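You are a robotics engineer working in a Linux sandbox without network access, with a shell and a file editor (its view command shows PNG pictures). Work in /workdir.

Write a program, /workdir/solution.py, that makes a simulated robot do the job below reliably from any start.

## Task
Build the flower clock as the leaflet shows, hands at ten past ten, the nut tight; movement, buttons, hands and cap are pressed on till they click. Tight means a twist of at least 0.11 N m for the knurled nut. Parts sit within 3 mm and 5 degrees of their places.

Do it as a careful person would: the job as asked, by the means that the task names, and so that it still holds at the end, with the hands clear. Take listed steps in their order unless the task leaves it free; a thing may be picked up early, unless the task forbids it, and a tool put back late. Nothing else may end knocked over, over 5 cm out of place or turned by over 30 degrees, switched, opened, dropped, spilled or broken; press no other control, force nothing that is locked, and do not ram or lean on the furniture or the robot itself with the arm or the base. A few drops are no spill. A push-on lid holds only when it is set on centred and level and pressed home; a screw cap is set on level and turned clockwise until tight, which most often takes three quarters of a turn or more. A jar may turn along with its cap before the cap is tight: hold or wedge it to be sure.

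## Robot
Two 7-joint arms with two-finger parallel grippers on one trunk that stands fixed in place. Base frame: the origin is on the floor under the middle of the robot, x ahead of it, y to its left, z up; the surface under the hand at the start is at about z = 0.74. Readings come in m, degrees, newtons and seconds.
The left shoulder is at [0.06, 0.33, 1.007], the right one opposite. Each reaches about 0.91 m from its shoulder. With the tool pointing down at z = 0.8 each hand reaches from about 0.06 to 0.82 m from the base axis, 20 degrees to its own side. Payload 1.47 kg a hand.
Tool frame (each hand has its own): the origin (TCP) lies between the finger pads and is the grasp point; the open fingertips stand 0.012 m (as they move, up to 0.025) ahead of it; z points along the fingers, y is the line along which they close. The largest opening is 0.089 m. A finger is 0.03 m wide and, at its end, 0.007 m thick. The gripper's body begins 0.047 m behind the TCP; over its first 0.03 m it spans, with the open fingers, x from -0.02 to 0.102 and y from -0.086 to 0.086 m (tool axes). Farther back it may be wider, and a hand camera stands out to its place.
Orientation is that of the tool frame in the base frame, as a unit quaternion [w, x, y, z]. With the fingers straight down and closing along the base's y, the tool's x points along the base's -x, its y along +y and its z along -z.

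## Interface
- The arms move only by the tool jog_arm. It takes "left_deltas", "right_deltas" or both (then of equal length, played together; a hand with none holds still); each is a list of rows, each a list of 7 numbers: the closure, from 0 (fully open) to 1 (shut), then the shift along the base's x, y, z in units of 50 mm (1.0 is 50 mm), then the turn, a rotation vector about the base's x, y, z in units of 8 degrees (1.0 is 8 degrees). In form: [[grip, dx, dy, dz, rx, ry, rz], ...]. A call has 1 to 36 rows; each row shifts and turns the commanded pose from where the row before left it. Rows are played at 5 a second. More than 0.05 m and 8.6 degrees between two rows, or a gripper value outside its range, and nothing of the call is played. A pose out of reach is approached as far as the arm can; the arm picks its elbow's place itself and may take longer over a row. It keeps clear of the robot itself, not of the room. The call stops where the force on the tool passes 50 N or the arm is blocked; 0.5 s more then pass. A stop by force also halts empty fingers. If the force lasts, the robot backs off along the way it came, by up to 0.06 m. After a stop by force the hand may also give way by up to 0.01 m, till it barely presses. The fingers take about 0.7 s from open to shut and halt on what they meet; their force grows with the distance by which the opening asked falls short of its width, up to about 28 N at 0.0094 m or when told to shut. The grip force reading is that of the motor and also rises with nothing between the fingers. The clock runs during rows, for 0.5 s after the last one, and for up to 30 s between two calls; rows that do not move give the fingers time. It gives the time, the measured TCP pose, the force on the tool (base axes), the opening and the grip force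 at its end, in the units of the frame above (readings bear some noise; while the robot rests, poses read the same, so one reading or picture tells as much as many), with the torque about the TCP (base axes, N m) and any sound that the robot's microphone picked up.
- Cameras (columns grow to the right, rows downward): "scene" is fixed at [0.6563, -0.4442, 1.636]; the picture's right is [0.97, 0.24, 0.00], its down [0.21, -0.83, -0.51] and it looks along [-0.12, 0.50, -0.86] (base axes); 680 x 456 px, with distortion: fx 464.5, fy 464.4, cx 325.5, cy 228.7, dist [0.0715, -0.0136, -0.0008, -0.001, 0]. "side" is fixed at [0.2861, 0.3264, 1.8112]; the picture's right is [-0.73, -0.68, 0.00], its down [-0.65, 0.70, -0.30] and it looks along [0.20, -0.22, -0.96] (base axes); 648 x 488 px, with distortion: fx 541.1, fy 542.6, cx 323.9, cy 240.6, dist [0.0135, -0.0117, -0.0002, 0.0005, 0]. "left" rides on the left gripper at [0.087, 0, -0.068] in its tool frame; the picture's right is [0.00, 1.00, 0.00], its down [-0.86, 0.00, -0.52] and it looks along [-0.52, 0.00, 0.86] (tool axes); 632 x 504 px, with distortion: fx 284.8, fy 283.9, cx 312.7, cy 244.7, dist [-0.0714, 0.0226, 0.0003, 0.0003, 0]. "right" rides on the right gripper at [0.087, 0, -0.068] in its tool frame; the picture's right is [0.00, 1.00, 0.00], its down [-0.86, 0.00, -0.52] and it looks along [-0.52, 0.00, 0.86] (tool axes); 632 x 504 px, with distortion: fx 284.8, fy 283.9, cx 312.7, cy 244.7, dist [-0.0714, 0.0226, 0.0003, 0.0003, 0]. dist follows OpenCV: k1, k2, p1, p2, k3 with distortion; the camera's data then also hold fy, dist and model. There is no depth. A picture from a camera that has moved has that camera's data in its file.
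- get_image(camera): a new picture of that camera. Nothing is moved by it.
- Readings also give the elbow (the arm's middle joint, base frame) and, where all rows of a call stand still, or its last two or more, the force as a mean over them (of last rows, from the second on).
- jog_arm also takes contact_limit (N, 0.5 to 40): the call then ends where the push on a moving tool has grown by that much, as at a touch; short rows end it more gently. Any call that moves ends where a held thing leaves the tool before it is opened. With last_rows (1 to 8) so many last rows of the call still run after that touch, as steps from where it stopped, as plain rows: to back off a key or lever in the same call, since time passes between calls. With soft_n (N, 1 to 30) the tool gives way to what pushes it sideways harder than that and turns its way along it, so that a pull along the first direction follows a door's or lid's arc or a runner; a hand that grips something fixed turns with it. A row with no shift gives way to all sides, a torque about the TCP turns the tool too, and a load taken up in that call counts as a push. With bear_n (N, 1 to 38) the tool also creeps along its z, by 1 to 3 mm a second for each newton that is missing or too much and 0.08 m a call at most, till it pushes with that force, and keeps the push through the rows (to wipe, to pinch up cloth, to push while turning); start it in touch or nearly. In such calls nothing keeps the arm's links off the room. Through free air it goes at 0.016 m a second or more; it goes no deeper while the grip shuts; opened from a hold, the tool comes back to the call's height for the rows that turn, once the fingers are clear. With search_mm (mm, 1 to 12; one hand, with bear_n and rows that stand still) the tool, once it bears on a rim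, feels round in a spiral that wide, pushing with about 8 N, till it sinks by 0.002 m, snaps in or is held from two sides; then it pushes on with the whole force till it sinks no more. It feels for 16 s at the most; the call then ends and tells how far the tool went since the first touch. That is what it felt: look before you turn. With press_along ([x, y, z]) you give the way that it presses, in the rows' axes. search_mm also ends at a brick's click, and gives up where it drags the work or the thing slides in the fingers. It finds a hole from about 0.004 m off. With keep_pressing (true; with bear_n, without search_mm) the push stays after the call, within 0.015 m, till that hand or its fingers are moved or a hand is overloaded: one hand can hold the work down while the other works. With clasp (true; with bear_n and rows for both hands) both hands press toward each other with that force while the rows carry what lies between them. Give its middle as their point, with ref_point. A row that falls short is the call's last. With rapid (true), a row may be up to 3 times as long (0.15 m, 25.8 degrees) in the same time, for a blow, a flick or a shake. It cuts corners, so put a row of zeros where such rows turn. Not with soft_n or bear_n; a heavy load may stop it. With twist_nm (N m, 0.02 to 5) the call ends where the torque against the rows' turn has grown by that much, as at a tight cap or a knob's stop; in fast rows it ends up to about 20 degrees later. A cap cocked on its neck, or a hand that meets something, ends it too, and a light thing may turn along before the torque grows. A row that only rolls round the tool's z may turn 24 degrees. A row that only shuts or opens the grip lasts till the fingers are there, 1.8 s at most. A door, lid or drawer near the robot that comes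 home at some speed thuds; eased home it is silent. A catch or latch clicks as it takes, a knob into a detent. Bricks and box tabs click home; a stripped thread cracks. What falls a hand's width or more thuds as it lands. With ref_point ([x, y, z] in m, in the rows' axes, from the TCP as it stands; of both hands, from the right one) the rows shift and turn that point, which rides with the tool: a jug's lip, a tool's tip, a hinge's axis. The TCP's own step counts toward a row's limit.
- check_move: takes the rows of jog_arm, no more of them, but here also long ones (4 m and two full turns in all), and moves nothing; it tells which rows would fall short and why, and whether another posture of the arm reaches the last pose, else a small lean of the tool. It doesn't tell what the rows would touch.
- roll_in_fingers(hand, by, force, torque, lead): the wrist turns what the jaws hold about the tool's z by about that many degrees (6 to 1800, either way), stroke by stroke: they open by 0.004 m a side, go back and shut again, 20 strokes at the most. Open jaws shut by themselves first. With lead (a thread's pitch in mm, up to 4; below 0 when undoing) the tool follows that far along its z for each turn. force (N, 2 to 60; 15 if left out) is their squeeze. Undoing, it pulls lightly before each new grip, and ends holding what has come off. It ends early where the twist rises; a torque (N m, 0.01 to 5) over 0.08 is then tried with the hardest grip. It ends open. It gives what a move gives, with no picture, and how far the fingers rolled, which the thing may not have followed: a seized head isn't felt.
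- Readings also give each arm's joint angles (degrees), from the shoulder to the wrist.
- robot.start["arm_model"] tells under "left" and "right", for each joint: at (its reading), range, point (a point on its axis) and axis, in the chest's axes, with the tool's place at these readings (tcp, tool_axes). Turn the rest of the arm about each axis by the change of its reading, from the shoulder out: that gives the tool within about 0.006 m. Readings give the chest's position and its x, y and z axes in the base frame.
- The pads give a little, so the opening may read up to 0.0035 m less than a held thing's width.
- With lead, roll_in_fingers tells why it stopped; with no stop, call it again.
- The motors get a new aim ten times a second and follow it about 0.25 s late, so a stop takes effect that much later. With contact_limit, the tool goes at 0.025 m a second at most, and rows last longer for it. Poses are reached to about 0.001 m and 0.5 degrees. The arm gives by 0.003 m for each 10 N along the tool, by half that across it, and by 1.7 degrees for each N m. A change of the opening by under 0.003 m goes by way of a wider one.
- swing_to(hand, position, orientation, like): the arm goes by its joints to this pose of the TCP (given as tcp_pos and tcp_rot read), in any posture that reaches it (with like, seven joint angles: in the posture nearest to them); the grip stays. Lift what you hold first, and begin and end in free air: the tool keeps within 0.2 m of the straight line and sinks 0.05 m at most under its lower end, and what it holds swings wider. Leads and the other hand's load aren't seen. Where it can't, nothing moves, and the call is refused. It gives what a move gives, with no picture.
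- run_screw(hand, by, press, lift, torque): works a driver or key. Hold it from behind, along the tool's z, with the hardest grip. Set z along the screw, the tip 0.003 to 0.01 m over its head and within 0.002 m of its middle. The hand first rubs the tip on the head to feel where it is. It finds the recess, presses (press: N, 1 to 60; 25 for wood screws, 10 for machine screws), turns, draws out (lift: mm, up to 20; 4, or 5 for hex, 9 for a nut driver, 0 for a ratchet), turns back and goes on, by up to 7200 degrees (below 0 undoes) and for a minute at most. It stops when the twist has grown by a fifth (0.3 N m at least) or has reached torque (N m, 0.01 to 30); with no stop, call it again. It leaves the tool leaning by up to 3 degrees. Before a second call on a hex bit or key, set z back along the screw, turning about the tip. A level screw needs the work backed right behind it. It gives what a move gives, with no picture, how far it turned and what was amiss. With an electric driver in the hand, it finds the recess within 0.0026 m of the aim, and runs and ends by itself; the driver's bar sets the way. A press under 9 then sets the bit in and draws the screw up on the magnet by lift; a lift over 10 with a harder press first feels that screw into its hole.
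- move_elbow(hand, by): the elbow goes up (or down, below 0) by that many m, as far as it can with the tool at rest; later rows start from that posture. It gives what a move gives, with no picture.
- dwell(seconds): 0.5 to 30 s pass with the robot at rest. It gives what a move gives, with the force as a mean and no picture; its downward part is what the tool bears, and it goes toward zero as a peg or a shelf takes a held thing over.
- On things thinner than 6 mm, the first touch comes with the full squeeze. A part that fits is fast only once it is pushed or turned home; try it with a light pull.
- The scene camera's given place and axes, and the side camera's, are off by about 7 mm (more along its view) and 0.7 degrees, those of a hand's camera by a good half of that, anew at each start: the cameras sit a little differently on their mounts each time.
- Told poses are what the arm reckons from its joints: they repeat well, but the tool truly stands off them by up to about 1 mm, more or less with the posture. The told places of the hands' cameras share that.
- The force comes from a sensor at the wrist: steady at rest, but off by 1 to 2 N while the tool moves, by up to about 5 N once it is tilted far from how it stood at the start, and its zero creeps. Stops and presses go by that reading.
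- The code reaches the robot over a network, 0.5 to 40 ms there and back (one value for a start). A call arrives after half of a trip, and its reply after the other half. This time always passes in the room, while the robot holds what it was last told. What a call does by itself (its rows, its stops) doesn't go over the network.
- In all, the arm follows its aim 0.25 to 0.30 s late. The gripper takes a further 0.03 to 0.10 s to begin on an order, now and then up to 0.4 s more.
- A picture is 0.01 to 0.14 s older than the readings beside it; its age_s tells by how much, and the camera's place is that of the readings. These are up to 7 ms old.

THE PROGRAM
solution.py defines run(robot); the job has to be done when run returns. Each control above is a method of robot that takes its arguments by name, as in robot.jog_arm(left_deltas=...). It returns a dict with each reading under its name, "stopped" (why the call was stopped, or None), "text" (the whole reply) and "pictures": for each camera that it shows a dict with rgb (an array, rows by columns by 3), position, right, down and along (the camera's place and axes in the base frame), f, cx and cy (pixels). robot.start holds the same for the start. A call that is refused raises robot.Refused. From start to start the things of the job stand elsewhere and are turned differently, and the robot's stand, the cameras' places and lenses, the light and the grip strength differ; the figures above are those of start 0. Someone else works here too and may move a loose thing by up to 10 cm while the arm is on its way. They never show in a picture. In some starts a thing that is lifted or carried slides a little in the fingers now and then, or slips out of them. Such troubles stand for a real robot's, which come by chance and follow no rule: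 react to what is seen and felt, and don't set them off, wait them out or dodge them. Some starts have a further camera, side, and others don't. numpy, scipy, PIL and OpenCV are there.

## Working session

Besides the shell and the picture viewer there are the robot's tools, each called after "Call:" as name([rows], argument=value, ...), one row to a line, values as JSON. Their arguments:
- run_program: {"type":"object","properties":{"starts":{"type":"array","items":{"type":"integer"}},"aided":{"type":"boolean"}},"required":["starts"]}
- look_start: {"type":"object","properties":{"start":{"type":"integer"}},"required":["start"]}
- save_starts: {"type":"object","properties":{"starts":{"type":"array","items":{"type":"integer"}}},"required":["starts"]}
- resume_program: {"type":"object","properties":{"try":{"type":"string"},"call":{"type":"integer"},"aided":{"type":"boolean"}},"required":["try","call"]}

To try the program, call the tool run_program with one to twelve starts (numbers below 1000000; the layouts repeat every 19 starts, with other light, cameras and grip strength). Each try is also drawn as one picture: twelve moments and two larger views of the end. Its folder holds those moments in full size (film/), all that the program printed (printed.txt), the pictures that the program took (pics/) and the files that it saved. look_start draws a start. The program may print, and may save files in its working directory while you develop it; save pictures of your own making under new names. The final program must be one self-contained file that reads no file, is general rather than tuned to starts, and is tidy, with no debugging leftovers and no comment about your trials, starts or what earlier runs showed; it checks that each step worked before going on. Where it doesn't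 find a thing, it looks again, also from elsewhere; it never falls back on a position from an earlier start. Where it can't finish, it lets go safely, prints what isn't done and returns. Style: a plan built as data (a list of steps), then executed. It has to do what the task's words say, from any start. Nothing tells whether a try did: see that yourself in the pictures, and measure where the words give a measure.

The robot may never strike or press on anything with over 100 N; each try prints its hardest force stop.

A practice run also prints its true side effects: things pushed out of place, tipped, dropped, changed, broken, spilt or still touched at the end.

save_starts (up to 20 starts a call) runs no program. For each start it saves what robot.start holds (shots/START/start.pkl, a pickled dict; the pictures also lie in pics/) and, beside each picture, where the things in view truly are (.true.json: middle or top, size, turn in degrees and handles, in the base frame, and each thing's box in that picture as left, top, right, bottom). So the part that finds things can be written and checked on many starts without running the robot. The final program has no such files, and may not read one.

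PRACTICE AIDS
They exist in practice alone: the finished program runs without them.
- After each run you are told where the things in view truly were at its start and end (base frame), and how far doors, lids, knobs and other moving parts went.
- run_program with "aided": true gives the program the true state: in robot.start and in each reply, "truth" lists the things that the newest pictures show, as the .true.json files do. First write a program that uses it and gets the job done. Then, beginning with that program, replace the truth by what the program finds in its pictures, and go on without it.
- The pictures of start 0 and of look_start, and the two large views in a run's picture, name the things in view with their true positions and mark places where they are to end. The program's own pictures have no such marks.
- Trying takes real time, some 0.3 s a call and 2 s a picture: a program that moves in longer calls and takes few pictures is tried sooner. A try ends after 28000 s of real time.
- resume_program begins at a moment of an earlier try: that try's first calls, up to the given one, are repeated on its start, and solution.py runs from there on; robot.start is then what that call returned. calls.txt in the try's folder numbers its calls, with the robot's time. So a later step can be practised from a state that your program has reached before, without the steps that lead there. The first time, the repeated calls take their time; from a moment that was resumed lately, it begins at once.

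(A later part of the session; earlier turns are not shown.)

```bash
cd /workdir; ls src; wc -l src/*.py; cat build.py
```

```text
a_head.py
b_view.py
c_parts.py
d_gripper.py
e_scene.py
f_arm.py
g_planner.py
h_builder.py
i_plan.py
z_dev.py
  104 src/a_head.py
  211 src/b_view.py
  142 src/c_parts.py
   73 src/d_gripper.py
  297 src/e_scene.py
  204 src/f_arm.py
  138 src/g_planner.py
  538 src/h_builder.py
   48 src/i_plan.py
  120 src/z_dev.py
 1875 total
"""python build.py [final] [until=N] [resume=runs/xxx:step]"""
import sys,glob,base64,zlib,re
a=dict(x.split('=') if '=' in x else (x,1) for x in sys.argv[1:])
src=''.join(open(f).read() for f in sorted(glob.glob('/workdir/src/[a-y]_*.py')))
if 'final' not in a:
    d=open('/workdir/src/z_dev.py').read()
    if 'until' in a: d=d.replace('UNTIL = 99','UNTIL = '+a['until'])
    if 'resume' in a:
        r,s=a['resume'].split(':'); 
        f=[f for f in (f'{r}/st/step{s}.z',f'{r}/step{s}.z') if glob.glob(f)][0]
        d=d.replace('RESUME = None','RESUME = '+repr(base64.b64encode(open(f,'rb').read())))
        print([l for l in open(r+'/log.txt') if l.startswith(f'=== step {s} ')])
    src+=d
    if 'exp' in a: src+=open(a['exp']).read()
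compile(src,'solution.py','exec'); open(a.get('out','/workdir/solution.py'),'w').write(src); print(len(src.splitlines()),'lines')
```

```bash
cd /workdir; cat src/a_head.py src/b_*.py src/c_*.py
```

```text
"""Builds the flower clock: movement, washers, dial, nut, twelve buttons, two hands and the cap.

Every part is found with the hand cameras by fitting its known shape to the edges in the pictures.
The job is a list of steps (make_plan); each step is carried out, checked and, if need be, repeated.
Lengths are in metres, angles in degrees, forces in newtons.
"""
import copy
import itertools
import re
from dataclasses import dataclass, replace
from functools import cached_property

import cv2
import numpy as np
from scipy.spatial.transform import Rotation

MM = 0.001
UP = np.array([0.0, 0.0, 1.0])


# ---------------------------------------------------------------- geometry

def unit(v):
    v = np.asarray(v, float)
    return v / max(np.linalg.norm(v), 1e-12)


def wrap(angle):
    return (angle + 180.0) % 360.0 - 180.0


def heading(angle):
    return np.array([np.cos(np.radians(angle)), np.sin(np.radians(angle)), 0.0])


def azimuth(v):
    return float(np.degrees(np.arctan2(v[1], v[0])))


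def flat(v):
    return float(np.hypot(v[0], v[1]))


def turn(rotation_vector):
    return cv2.Rodrigues(np.radians(np.asarray(rotation_vector, float)))[0]


def turn_of(matrix):
    return Rotation.from_matrix(matrix).as_rotvec(degrees=True)


class Pose:
    """A rigid frame: origin p, axes in the columns of R."""

    def __init__(self, p=(0, 0, 0), R=None):
        self.p = np.array(p, float)
        self.R = np.eye(3) if R is None else np.array(R, float)

    @classmethod
    def level(cls, p, yaw=0.0):
        return cls(p, turn(UP * yaw))

    def __call__(self, points):
        return np.asarray(points, float) @ self.R.T + self.p

    def __mul__(self, other):
        return Pose(self(other.p), self.R @ other.R)

    def inverse(self):
        return Pose(-self.R.T @ self.p, self.R.T)

    def shifted(self, by):
        return Pose(self.p + by, self.R)

    def nudged(self, step):
        """Shifted by step[:3] and turned about its origin by step[3:], both in the outer axes."""
        return Pose(self.p + step[:3], turn(step[3:]) @ self.R)

    def levelled(self):
        """Set upright by the shortest turn."""
        return Pose(self.p, turn(unit(np.cross(self.R[:, 2], UP)) * self.tilt) @ self.R)

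    @property
    def yaw(self):
        return azimuth(self.R[:, 0])

    @property
    def tilt(self):
        return float(np.degrees(np.arccos(np.clip(self.R[2, 2], -1, 1))))


def circle(radius, z=0.0, centre=(0, 0), count=72):
    a = np.linspace(0, 2 * np.pi, count, endpoint=False)
    return np.c_[centre[0] + radius * np.cos(a), centre[1] + radius * np.sin(a), np.full(count, z)]


def lathe(profile, centre=(0, 0), count=72):
    """Points of a round body; profile lists (radius, height) in mm."""
    return np.vstack([circle(r * MM, z * MM, centre, count) for r, z in profile])


def box(xs, ys, zs):
    """Corners of a box whose bounds are given in mm."""
    return np.array([(x, y, z) for x in xs for y in ys for z in zs]) * MM


# ---------------------------------------------------------------- pictures

MAT_RGB = np.array([85.0, 115.0, 99.0])
COLOURS = {  # ranges of hue, saturation and value, in a picture scaled so that the mat has MAT_RGB
    "mat": (138, 168, 0.16, 0.5, 0.1, 9), "dark": (0, 360, 0, 0.16, 0, 0.44), "red": (-10, 11, 0.4, 1, 0.25, 9),
    "wood": (22, 34, 0.3, 0.65, 0.2, 9), "brass": (35, 52, 0.42, 1, 0.15, 9), "yellow": (39, 66, 0.28, 1, 0.2, 9),
    "purple": (252, 295, 0.13, 1, 0.15, 9), "pink": (322, 358, 0.12, 0.4, 0.35, 9), "blue": (192, 230, 0.15, 1, 0.2, 9),
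    "brown": (6, 23, 0.14, 0.45, 0.15, 0.65), "green": (100, 136, 0.16, 0.6, 0.15, 0.7),
    "cream": (20, 80, 0.055, 0.25, 0.45, 9), "glare": (0, 360, 0, 0.4, 0.9, 9), "white": (0, 360, 0, 0.17, 0.55, 9),
    "pansy": (-70, 33, 0.18, 0.55, 0.2, 9), "slate": (195, 320, 0.04, 0.25, 0.25, 9), "rose": (300, 348, 0.2, 1, 0.2, 9),
    "umber": (-40, 70, 0, 0.38, 0, 0.33), "chestnut": (10, 26, 0.3, 0.62, 0.05, 0.34),
}


class View:
    """One picture with the pose of its camera, and a mask of what is hidden in it."""

    def __init__(self, picture, correction=Pose()):
        self.rgb = np.ascontiguousarray(picture["rgb"])
        u, _, vt = np.linalg.svd(np.array([picture["right"], picture["down"], picture["along"]]).T)
        self.told = Pose(picture["position"], u @ vt)
        self.camera = self.told * correction
        self.focal = np.array([picture["f"], picture.get("fy", picture["f"])])
        self.centre = np.array([picture["cx"], picture["cy"]])
        self.distortion = np.array(picture.get("dist", np.zeros(5)), float)
        self.smooth = cv2.GaussianBlur(self.rgb.astype(np.float32), (0, 0), 0.7)
        self.hidden = np.zeros(self.rgb.shape[:2], np.uint8)
        self.colour_masks = {}

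    @cached_property
    def hsv(self):
        hue, saturation, value = cv2.split(cv2.cvtColor(self.smooth[::4, ::4] / 255, cv2.COLOR_RGB2HSV))
        mat = self.smooth[::4, ::4][(abs(hue - 147) < 33) & (saturation > 0.17) & (value > 0.15)]
        gain = MAT_RGB / np.median(mat, axis=0) if len(mat) > 150 else 1.0
        return cv2.cvtColor((self.smooth * gain / 255).astype(np.float32), cv2.COLOR_RGB2HSV)

    @cached_property
    def gradient(self):
        shade = np.log(self.smooth + 25)
        return np.dstack([cv2.Sobel(shade, cv2.CV_32F, dx, 1 - dx) / 8 for dx in (1, 0)])

    def coloured(self, names):
        """A mask of the pixels that have one of the colours, given as words."""
        if names not in self.colour_masks:
            mask = np.zeros_like(self.hidden)
            for name in names.split():
                low, high = np.array(COLOURS[name][::2], float), np.array(COLOURS[name][1::2], float)
                mask |= cv2.inRange(self.hsv, low, high) | cv2.inRange(self.hsv, low + (360, 0, 0), high + (360, 0, 0))
            self.colour_masks[names] = mask & 1
        return self.colour_masks[names]

    def scale(self, point):
        """Pixels per metre at a point."""
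        return self.focal[0] / max((point - self.camera.p) @ self.camera.R[:, 2], 0.02)

    def project(self, points):
        """Pixels of points; those behind the camera or far to its side land outside the picture."""
        q = (np.asarray(points, float) - self.camera.p) @ self.camera.R
        depth = np.maximum(q[..., 2], 1e-3)
        x, y = q[..., 0] / depth, q[..., 1] / depth
        k1, k2, p1, p2, k3 = self.distortion
        r = np.minimum(x * x + y * y, 3.0)
        bent = [x * k + 2 * p1 * x * y + p2 * (r + 2 * x * x), y * k + p1 * (r + 2 * y * y) + 2 * p2 * x * y]
        return np.clip(np.stack(bent, -1), -20, 20) * self.focal + self.centre

    def on_plane(self, pixel, point, normal=UP):
        """Where a pixel's ray meets the plane through a point."""
        plain = (np.array(pixel, float).reshape(1, 1, 2) - self.centre) / self.focal
        ray = self.camera.R @ np.append(cv2.undistortPoints(plain, np.eye(3), self.distortion), 1.0)
        return self.camera.p + ray * ((point - self.camera.p) @ normal) / (ray @ normal)

    def shows(self, pixels, hidden=None):
        """Which of the pixels lie inside the picture and are not hidden."""
        hidden = self.hidden if hidden is None else hidden
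        column, row = np.moveaxis(np.round(pixels).astype(int), -1, 0)
        inside = (column > 3) & (row > 3) & (column < hidden.shape[1] - 4) & (row < hidden.shape[0] - 4)
        return inside & (hidden[row * inside, column * inside] == 0)

    def cover(self, mask, solid, margin):
        """Marks in mask what a convex solid hides, widened by margin pixels."""
        hull = cv2.convexHull(np.round(self.project(solid) * 8).astype(np.int32))
        cv2.fillConvexPoly(mask, hull, 1, shift=3)
        cv2.polylines(mask, [hull], True, 1, 2 * margin + 1, shift=3)

    def mask(self, solids, margin=0):
        mask = np.zeros_like(self.hidden)
        for solid in solids:
            self.cover(mask, solid, margin)
        return mask

    def outline(self, solids, behind=()):
        """Points on the outlines of convex solids (listed from front to back) that are not hidden
        behind other solids, their pixels, and the outward normals there."""
        hidden = self.hidden | self.mask(behind, 2)
        found = [(np.zeros((0, 3)), np.zeros((0, 2)), np.zeros((0, 2)))]
        for solid in solids:
            q = (solid - self.camera.p) @ self.camera.R
            if q[:, 2].min() < 0.02:
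                continue
            plain = (q[:, :2] / q[:, 2:] * self.focal).astype(np.float32)
            a = cv2.convexHull(plain, returnPoints=False).ravel()
            b = np.roll(a, -1)
            lengths = np.maximum(np.linalg.norm(plain[b] - plain[a], axis=1), 1e-6)
            ends = np.cumsum(lengths)
            count = int(np.clip(ends[-1] / 2, 8, 300))
            along = (np.arange(count) + 0.5) * ends[-1] / count
            k = np.minimum(np.searchsorted(ends, along), len(a) - 1)
            side = solid[b[k]] - solid[a[k]]
            points = solid[b[k]] - side * ((ends[k] - along) / lengths[k])[:, None]
            pixels = self.project(points)
            tangents = self.project(points + 0.01 * side) - pixels
            normals = tangents[:, ::-1] * [1, -1] / np.maximum(np.linalg.norm(tangents, axis=1), 1e-9)[:, None]
            seen = self.shows(pixels, hidden)
            found.append((points[seen], pixels[seen], normals[seen]))
            self.cover(hidden, solid, 1)
        return [np.vstack(column) for column in zip(*found)]

    def edges(self, pixels, normals, reach):
        """Along each normal: the distance to the likeliest edge, its contrast, and whether it gets brighter."""
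        t = np.arange(-reach - 1.5, reach + 1.6, 0.5)
        profile = sample(self.smooth, pixels[:, None] + normals[:, None] * t[:, None], cv2.INTER_CUBIC)
        change = profile[:, 2:] - profile[:, :-2]
        slope, t = np.linalg.norm(change, axis=2), t[1:-1]
        peak = (slope[:, 1:-1] >= slope[:, :-2]) & (slope[:, 1:-1] >= slope[:, 2:])
        merit = peak * np.sqrt(slope[:, 1:-1]) * np.exp(-(t[1:-1] / reach) ** 2)
        i, k = np.arange(len(pixels)), merit.argmax(1) + 1
        before, top, after = slope[i, k - 1], slope[i, k], slope[i, k + 1]
        distance = t[k] + np.clip(0.25 * (before - after) / np.minimum(before - 2 * top + after, -1e-6), -0.5, 0.5)
        return distance, top * (merit.max(1) > 0), np.sign(change[i, k].sum(1))

    def best_shift(self, pixels, normals, radius):
        """The shift of an outline, up to radius pixels, that lays most of it on edges; and how much (0 to 1)."""
        every = slice(None, None, 1 + len(pixels) // 160)
        pixels, normals = pixels[every], normals[every].astype(np.float32)
        steps = np.arange(-radius, radius + 1)
        shifts = np.stack(np.meshgrid(steps, steps), -1).reshape(-1, 2)
        moved = np.clip(np.round(pixels).astype(int) + shifts[:, None], 0, np.array(self.hidden.shape[::-1]) - 1)
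        g = self.gradient[moved[..., 1], moved[..., 0]]
        across = np.linalg.norm(g[..., :3] * normals[:, :1] + g[..., 3:] * normals[:, 1:], axis=2)
        along = np.linalg.norm(g[..., :3] * normals[:, 1:] - g[..., 3:] * normals[:, :1], axis=2)
        excess = np.maximum(across - 1.5 * along, 0)
        score = (excess / (excess + 0.06)).mean(1)
        best = np.argmax(score * (1 - 0.1 * (shifts ** 2).sum(1) / max(radius, 1) ** 2))
        return shifts[best], float(score[best])


def sample(image, pixels, how=cv2.INTER_LINEAR):
    pixels = np.asarray(pixels, np.float32)
    return cv2.remap(image, pixels[..., 0], pixels[..., 1], how, borderMode=cv2.BORDER_REPLICATE)


class Fit:
    """The pose at which a shape's outlines lie on the edges of the views, near a guess.

    spread gives the guess's doubt: three lengths and three angles along the given axes.
    support is the share of the visible outline that found an edge, count its number of points.
    """

    def __init__(self, views, shape, guess, spread, axes=np.eye(3), behind=(), reaches=(4, 3, 2, 2, 1.5)):
        scale = np.zeros((7, 7))
        scale[:3, :3], scale[3:6, 3:6], scale[6, 6] = axes * spread[:3], axes * spread[3:], 0.3
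        state = np.zeros(7)
        self.pose, self.support, self.count, self.bloom = guess, 0.0, 0, 0.0
        for reach in reaches:
            rows, misses, weights = self.measure(views, [self.pose(solid) for solid in shape], behind, reach)
            if len(misses) < 8:
                self.support = 0.0
                return
            slope = rows @ scale
            misses = misses + slope[:, :6] @ state[:6]
            for _ in range(5):
                w = weights / (1 + ((misses - slope @ state) / (0.25 * reach)) ** 2) / 0.6 ** 2
                normal = slope.T @ (slope * w[:, None]) + np.eye(7)
                state = np.linalg.solve(normal, slope.T @ (w * misses))
            self.pose = guess.nudged((scale @ state)[:6])
            self.support = float(np.mean((np.abs(misses - slope @ state) < 0.8) & (weights > 0.2)))
            self.count, self.bloom = len(misses), state[6] * scale[6, 6]

    def measure(self, views, solids, behind, reach):
        """For each outline point: how a shift, a turn and the bloom of bright areas move it across
        the outline, how far the edge lies from it, and how much that edge counts."""
        rows, misses, weights = [np.zeros((0, 7))], [np.zeros(0)], [np.zeros(0)]
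        for view in views:
            points, pixels, normals = view.outline(solids, behind)
            if len(points) == 0:
                continue
            distance, contrast, brighter = view.edges(pixels, normals, reach)
            shift = np.stack([((view.project(points + 1e-5 * e) - pixels) * normals).sum(1) / 1e-5
                              for e in np.eye(3)], 1)
            rows.append(np.c_[shift, np.radians(np.cross(points - self.pose.p, shift)), -brighter])
            misses.append(distance)
            weights.append(np.clip((contrast - 2) / 12, 0, 1))
        return np.vstack(rows), np.concatenate(misses), np.concatenate(weights)


def roughly(view, shape, guesses, radius, behind=(), normal=UP):
    """Of the guesses, each shifted across normal by up to radius pixels, the one that lies best on edges."""
    best, best_score = guesses[0], 0.0
    for guess in guesses:
        points, pixels, normals = view.outline([guess(solid) for solid in shape], behind)
        if len(points) < 8:
            continue
        shift, score = view.best_shift(pixels, normals, radius)
        if score > best_score:
            middle = points.mean(0)
            moved = view.on_plane(view.project(middle) + shift, middle, normal)
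            best, best_score = guess.shifted(moved - middle), score
    return best, best_score


# ---------------------------------------------------------------- the parts

@dataclass(eq=False)
class Grip:
    """A way to hold a part."""
    width: float
    sites: list                 # (point between the pads, the tool's yaw), in the part's frame
    bite: float                 # how far the fingertips should reach past that point ...
    least_bite: float           # ... and how far they must
    clearance: float            # between the fingertips and what lies under them
    floor: float = None         # a height on the part that they must also clear
    leans: tuple = (0,)
    offsets: tuple = (0,)       # of that point along the tool's x, in mm
    gentle: bool = False
    play: float = 6 * MM        # between each open finger and the part


@dataclass(eq=False)
class Kind:
    """What a part looks like and how it is held. Its origin is the middle of its underside;
    the dial's lies in its face."""
    name: str
    shape: list                 # convex solids and printed patches whose outlines show, from front to back
    body: list                  # convex solids that fill it
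    paint: list                 # (points on its top, the colours they have)
    mark: str                   # the colour by which it is first spotted ...
    mark_size: float            # ... the length of that spot ...
    mark_at: tuple              # ... and its place on the part
    radius: float
    height: float
    grip: Grip = None           # for fitting it
    carry: Grip = None          # for bringing it to a better place
    round: bool = False
    tumbles: bool = False       # it may lie on its side or its back
    swivel: int = 0             # how far it may turn unawares, when it is held by a round hub

    def swivelled(self, pose):
        return [pose * Pose.level((0, 0, 0), yaw) for yaw in range(-self.swivel, self.swivel + 1, 3)]


def on_dial(hour, radius, z=0.0):
    """A point at an hour mark, in the dial's frame (x toward twelve, z up from the face)."""
    return heading(-30.0 * hour) * radius + UP * z


def ring(radius, z, x=0.0):
    return circle(radius * MM, z * MM, (x * MM, 0), 16)


def all_round(z):
    return [(UP * z, yaw) for yaw in range(0, 360, 15)]


def lengthwise(z):
    return [(UP * z, 180), (UP * z, 0)]


LEANS, OFFSETS = (0, 12, 24, 36, 48, -12, -22), (0, 5, -5, 9, -9)
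BRASSY = "brass yellow glare"


def round_part(name, profile, hole, paint, mark, tips):
    """A turned part, gripped with the fingertips tips mm above its underside."""
    radius, height = max(r for r, _ in profile) * MM, profile[-1][1] * MM
    body, thick = [lathe(profile, count=36)], height > 5 * MM
    grip = Grip(2 * radius, all_round(height / 2), height / 2 - tips * MM, -1 * MM if thick else 0.2 * MM,
                2.5 * MM if thick else 0.3 * MM, 0.0 if thick else None, LEANS[:3] if thick else (0,), OFFSETS, not thick)
    carry = replace(grip, clearance=min(grip.clearance, 0.8 * MM), floor=None, leans=LEANS)
    return Kind(name, ([lathe([(hole, height / MM)], count=24)] if hole else []) + body, body,
                [(ring(r, height / MM), colours) for r, colours in paint], mark, 2 * radius, (0, 0, 0.8 * height),
                radius, height, grip, carry, round=True, tumbles=thick)


def button(colour, flower_radius, flower):
    kind = round_part(colour + " button", [(11.9, 0), (11.9, 9.2), (11.6, 9.9), (10.9, 10.2)], 0,
                      [(10.4, colour + " glare"), (flower_radius, flower)], colour, 3)
    kind.shape.insert(0, lathe([(11.6, 9.9)], count=36))
    return kind


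def clock_hand(name, colour, hole, blade):
    length, hub = blade[-1][0], lathe([(7.05, 0), (7.05, 4.8)], count=32)
    outline = np.array([(x, side * y, 2.5) for x, y in blade for side in (1, -1)]) * MM
    paint = [(box(np.linspace(0.3, 0.7, 6) * length, (-2, 2), (2.5,)), colour), (ring(4.8, 4.8), colour + " dark")]
    grip = Grip(14.1 * MM, lengthwise(2.4 * MM), 4 * MM, 0.0, 0.8 * MM, 0.0, offsets=OFFSETS[:3])
    return Kind(name, [lathe([(hole, 4.8)], count=16), hub[32:], outline, hub], [hub, outline], paint, colour,
                length * MM, (0.38 * length * MM, 0, 3 * MM), 7.05 * MM, 4.8 * MM, grip, replace(grip, leans=LEANS),
                swivel=15)


PEG_CIRCLE = 72 * MM
PEGS = [lathe([(3, 0), (3, 2.8), (2.1, 3.7)], on_dial(hour, PEG_CIRCLE), 16) for hour in range(12)]
DIAL_PRINT = [np.array([(56, 0, 0), (38, 8, 0), (38, -8, 0)]) * MM] + [
    Pose.level((0, 0, 0), 30 * hour)(box((47, 55), (-0.8, 0.8), (0,))) for hour in range(1, 12)]
DIAL_DISC = lathe([(95, 0), (95, -6.6)], count=144)
BY_TWO_PEGS = Grip(78 * MM, [(on_dial(hour, 62.35 * MM, 2 * MM), -30 * hour) for hour in range(12)],
                   4 * MM, 0.0, 0.0, 0.0, offsets=(8,), play=3.5 * MM)
DIAL = Kind("dial", PEGS + DIAL_PRINT + [lathe([(4.15, 0)], count=24), DIAL_DISC],
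            PEGS + [DIAL_DISC, lathe([(10, -13.5), (10, -6.6)], count=12)],
            [(ring(89, 0), "cream white glare"), (ring(2.5, 0, 44), "red")], "red", 18 * MM, (44 * MM, 0, 0),
            95 * MM, 0.0, BY_TWO_PEGS, replace(BY_TWO_PEGS))

FRAME = box((-33.85, 33.85), (-33.85, 33.85), (13.4,))
CASE_RIM = [lathe([(70.1, 25)], count=16), lathe([(78, 0), (78, 25)], count=144)]
HANGER = [lathe([(6, 1.8)], (0.1102, 0), 24), lathe([(10.95, 1.8)], (0.1102, 0), 36), box((78, 99), (-6.7, 6.7), (1.8,))]
CASE = Kind("case", [box((28.65, 33.85), (-9, 9), (13.4,)), box((-28.65, 28.65), (-28.65, 28.65), (13.4,)), FRAME,
                     box((66, 76.5), (-12.9, 12.9), (25,))] + CASE_RIM + HANGER,
            [lathe([(78, 8)], count=24), FRAME] + HANGER + [
                Pose.level((0, 0, 0), yaw)(box((69, 78), (-15, 15), (0, 25))) for yaw in np.arange(0, 360, 22.5)],
            [(ring(74, 25), "wood"), (ring(8.5, 1.8, 110.2), BRASSY)], "wood", 156 * MM, (0, 0, 15 * MM), 78 * MM, 25 * MM)

SHAFT = [lathe([(r, low), (r, high)], count=16)
         for r, low, high in [(1, 44.5, 49.3), (1.6, 39, 44.5), (2.3, 30, 39), (4, 14.1, 29.3)]]
HOUSING = [box((28, 40), (-8, 8), (0, 11.5)), box((-28, 28), (-28, 28), (0, 14.1))]
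MOVEMENT = Kind("movement", SHAFT + [HOUSING[1][1::2]] + HOUSING, SHAFT + HOUSING,
                [(ring(21, 14.1), "dark umber slate white"), (ring(3, 11.5, 35), "red")], "red", 18 * MM, (34 * MM, 0, 9 * MM),
                28 * MM, 14.1 * MM, Grip(56 * MM, lengthwise(10.5 * MM), 3.5 * MM, 2 * MM, 2 * MM, offsets=OFFSETS[:3]),
                Grip(8 * MM, all_round(23 * MM), 5 * MM, 0.0, 2 * MM, 14.1 * MM, LEANS, OFFSETS))

RUBBER_WASHER = round_part("rubber washer", [(13, 0), (13, 1.8)], 4.33, [(8, "dark umber")], "dark umber", -2)
BRASS_WASHER = round_part("brass washer", [(11, 0), (11, 1.6)], 4.33, [(7.5, BRASSY)], "brass yellow", -2)
NUT = round_part("nut", [(12.37, 0), (12.37, 8)], 4.05, [(6.5, BRASSY)], "brass yellow", 2.5)
NUT.grip = replace(NUT.grip, leans=(0,), offsets=(0,))
CAP = round_part("cap", [(6.3, 0), (6.3, 8), (5.85, 9.15), (4.8, 9.6)], 0, [(3, BRASSY)], "brass yellow", 3)
BUTTONS = [button("purple", 1.6, "cream yellow brass wood"), button("yellow", 5, "pansy"),
           button("pink", 2.5, "slate"), button("blue", 4.5, "rose")]
HOUR_HAND = clock_hand("hour hand", "brown chestnut", 2.49, [(7, 2.95), (16, 6.95), (25.9, 5.6), (40.1, 0)])
MINUTE_HAND = clock_hand("minute hand", "green", 1.86, [(7, 2.6), (22.9, 5.46), (36.7, 4.36), (56.2, 0)])

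# The work board; its origin is the middle of the mat, x points to the rail.
BOARD_THICKNESS = 9 * MM
MAT = box((-160, 160), (-420, 420), (0,))
RAIL = box((151, 159), (-420, 420), (0, 22))
DIAL_STAND = Pose((0, 0.3, 30.5 * MM))
FIXTURES = [RAIL, lathe([(52, 0), (52, 17)], DIAL_STAND.p)] + [
    box((x - 16, x + 16), (140, 150), (0, 8)) for x in (-120, -60)] + [
    box((40, 135), (y - 4, y + 4), (0, 8)) for y in (-275, -310)]
WORK_AREA = np.array([(-0.29, -0.58), (0.40, 0.50)])
# The leaflet is a tent card; its origin is the middle of its front edge.
LEAFLET = np.array([(x, y, z) for x, z in [(0, 0), (165, 270), (330, 0)] for y in (-215, 215)]) * MM
```

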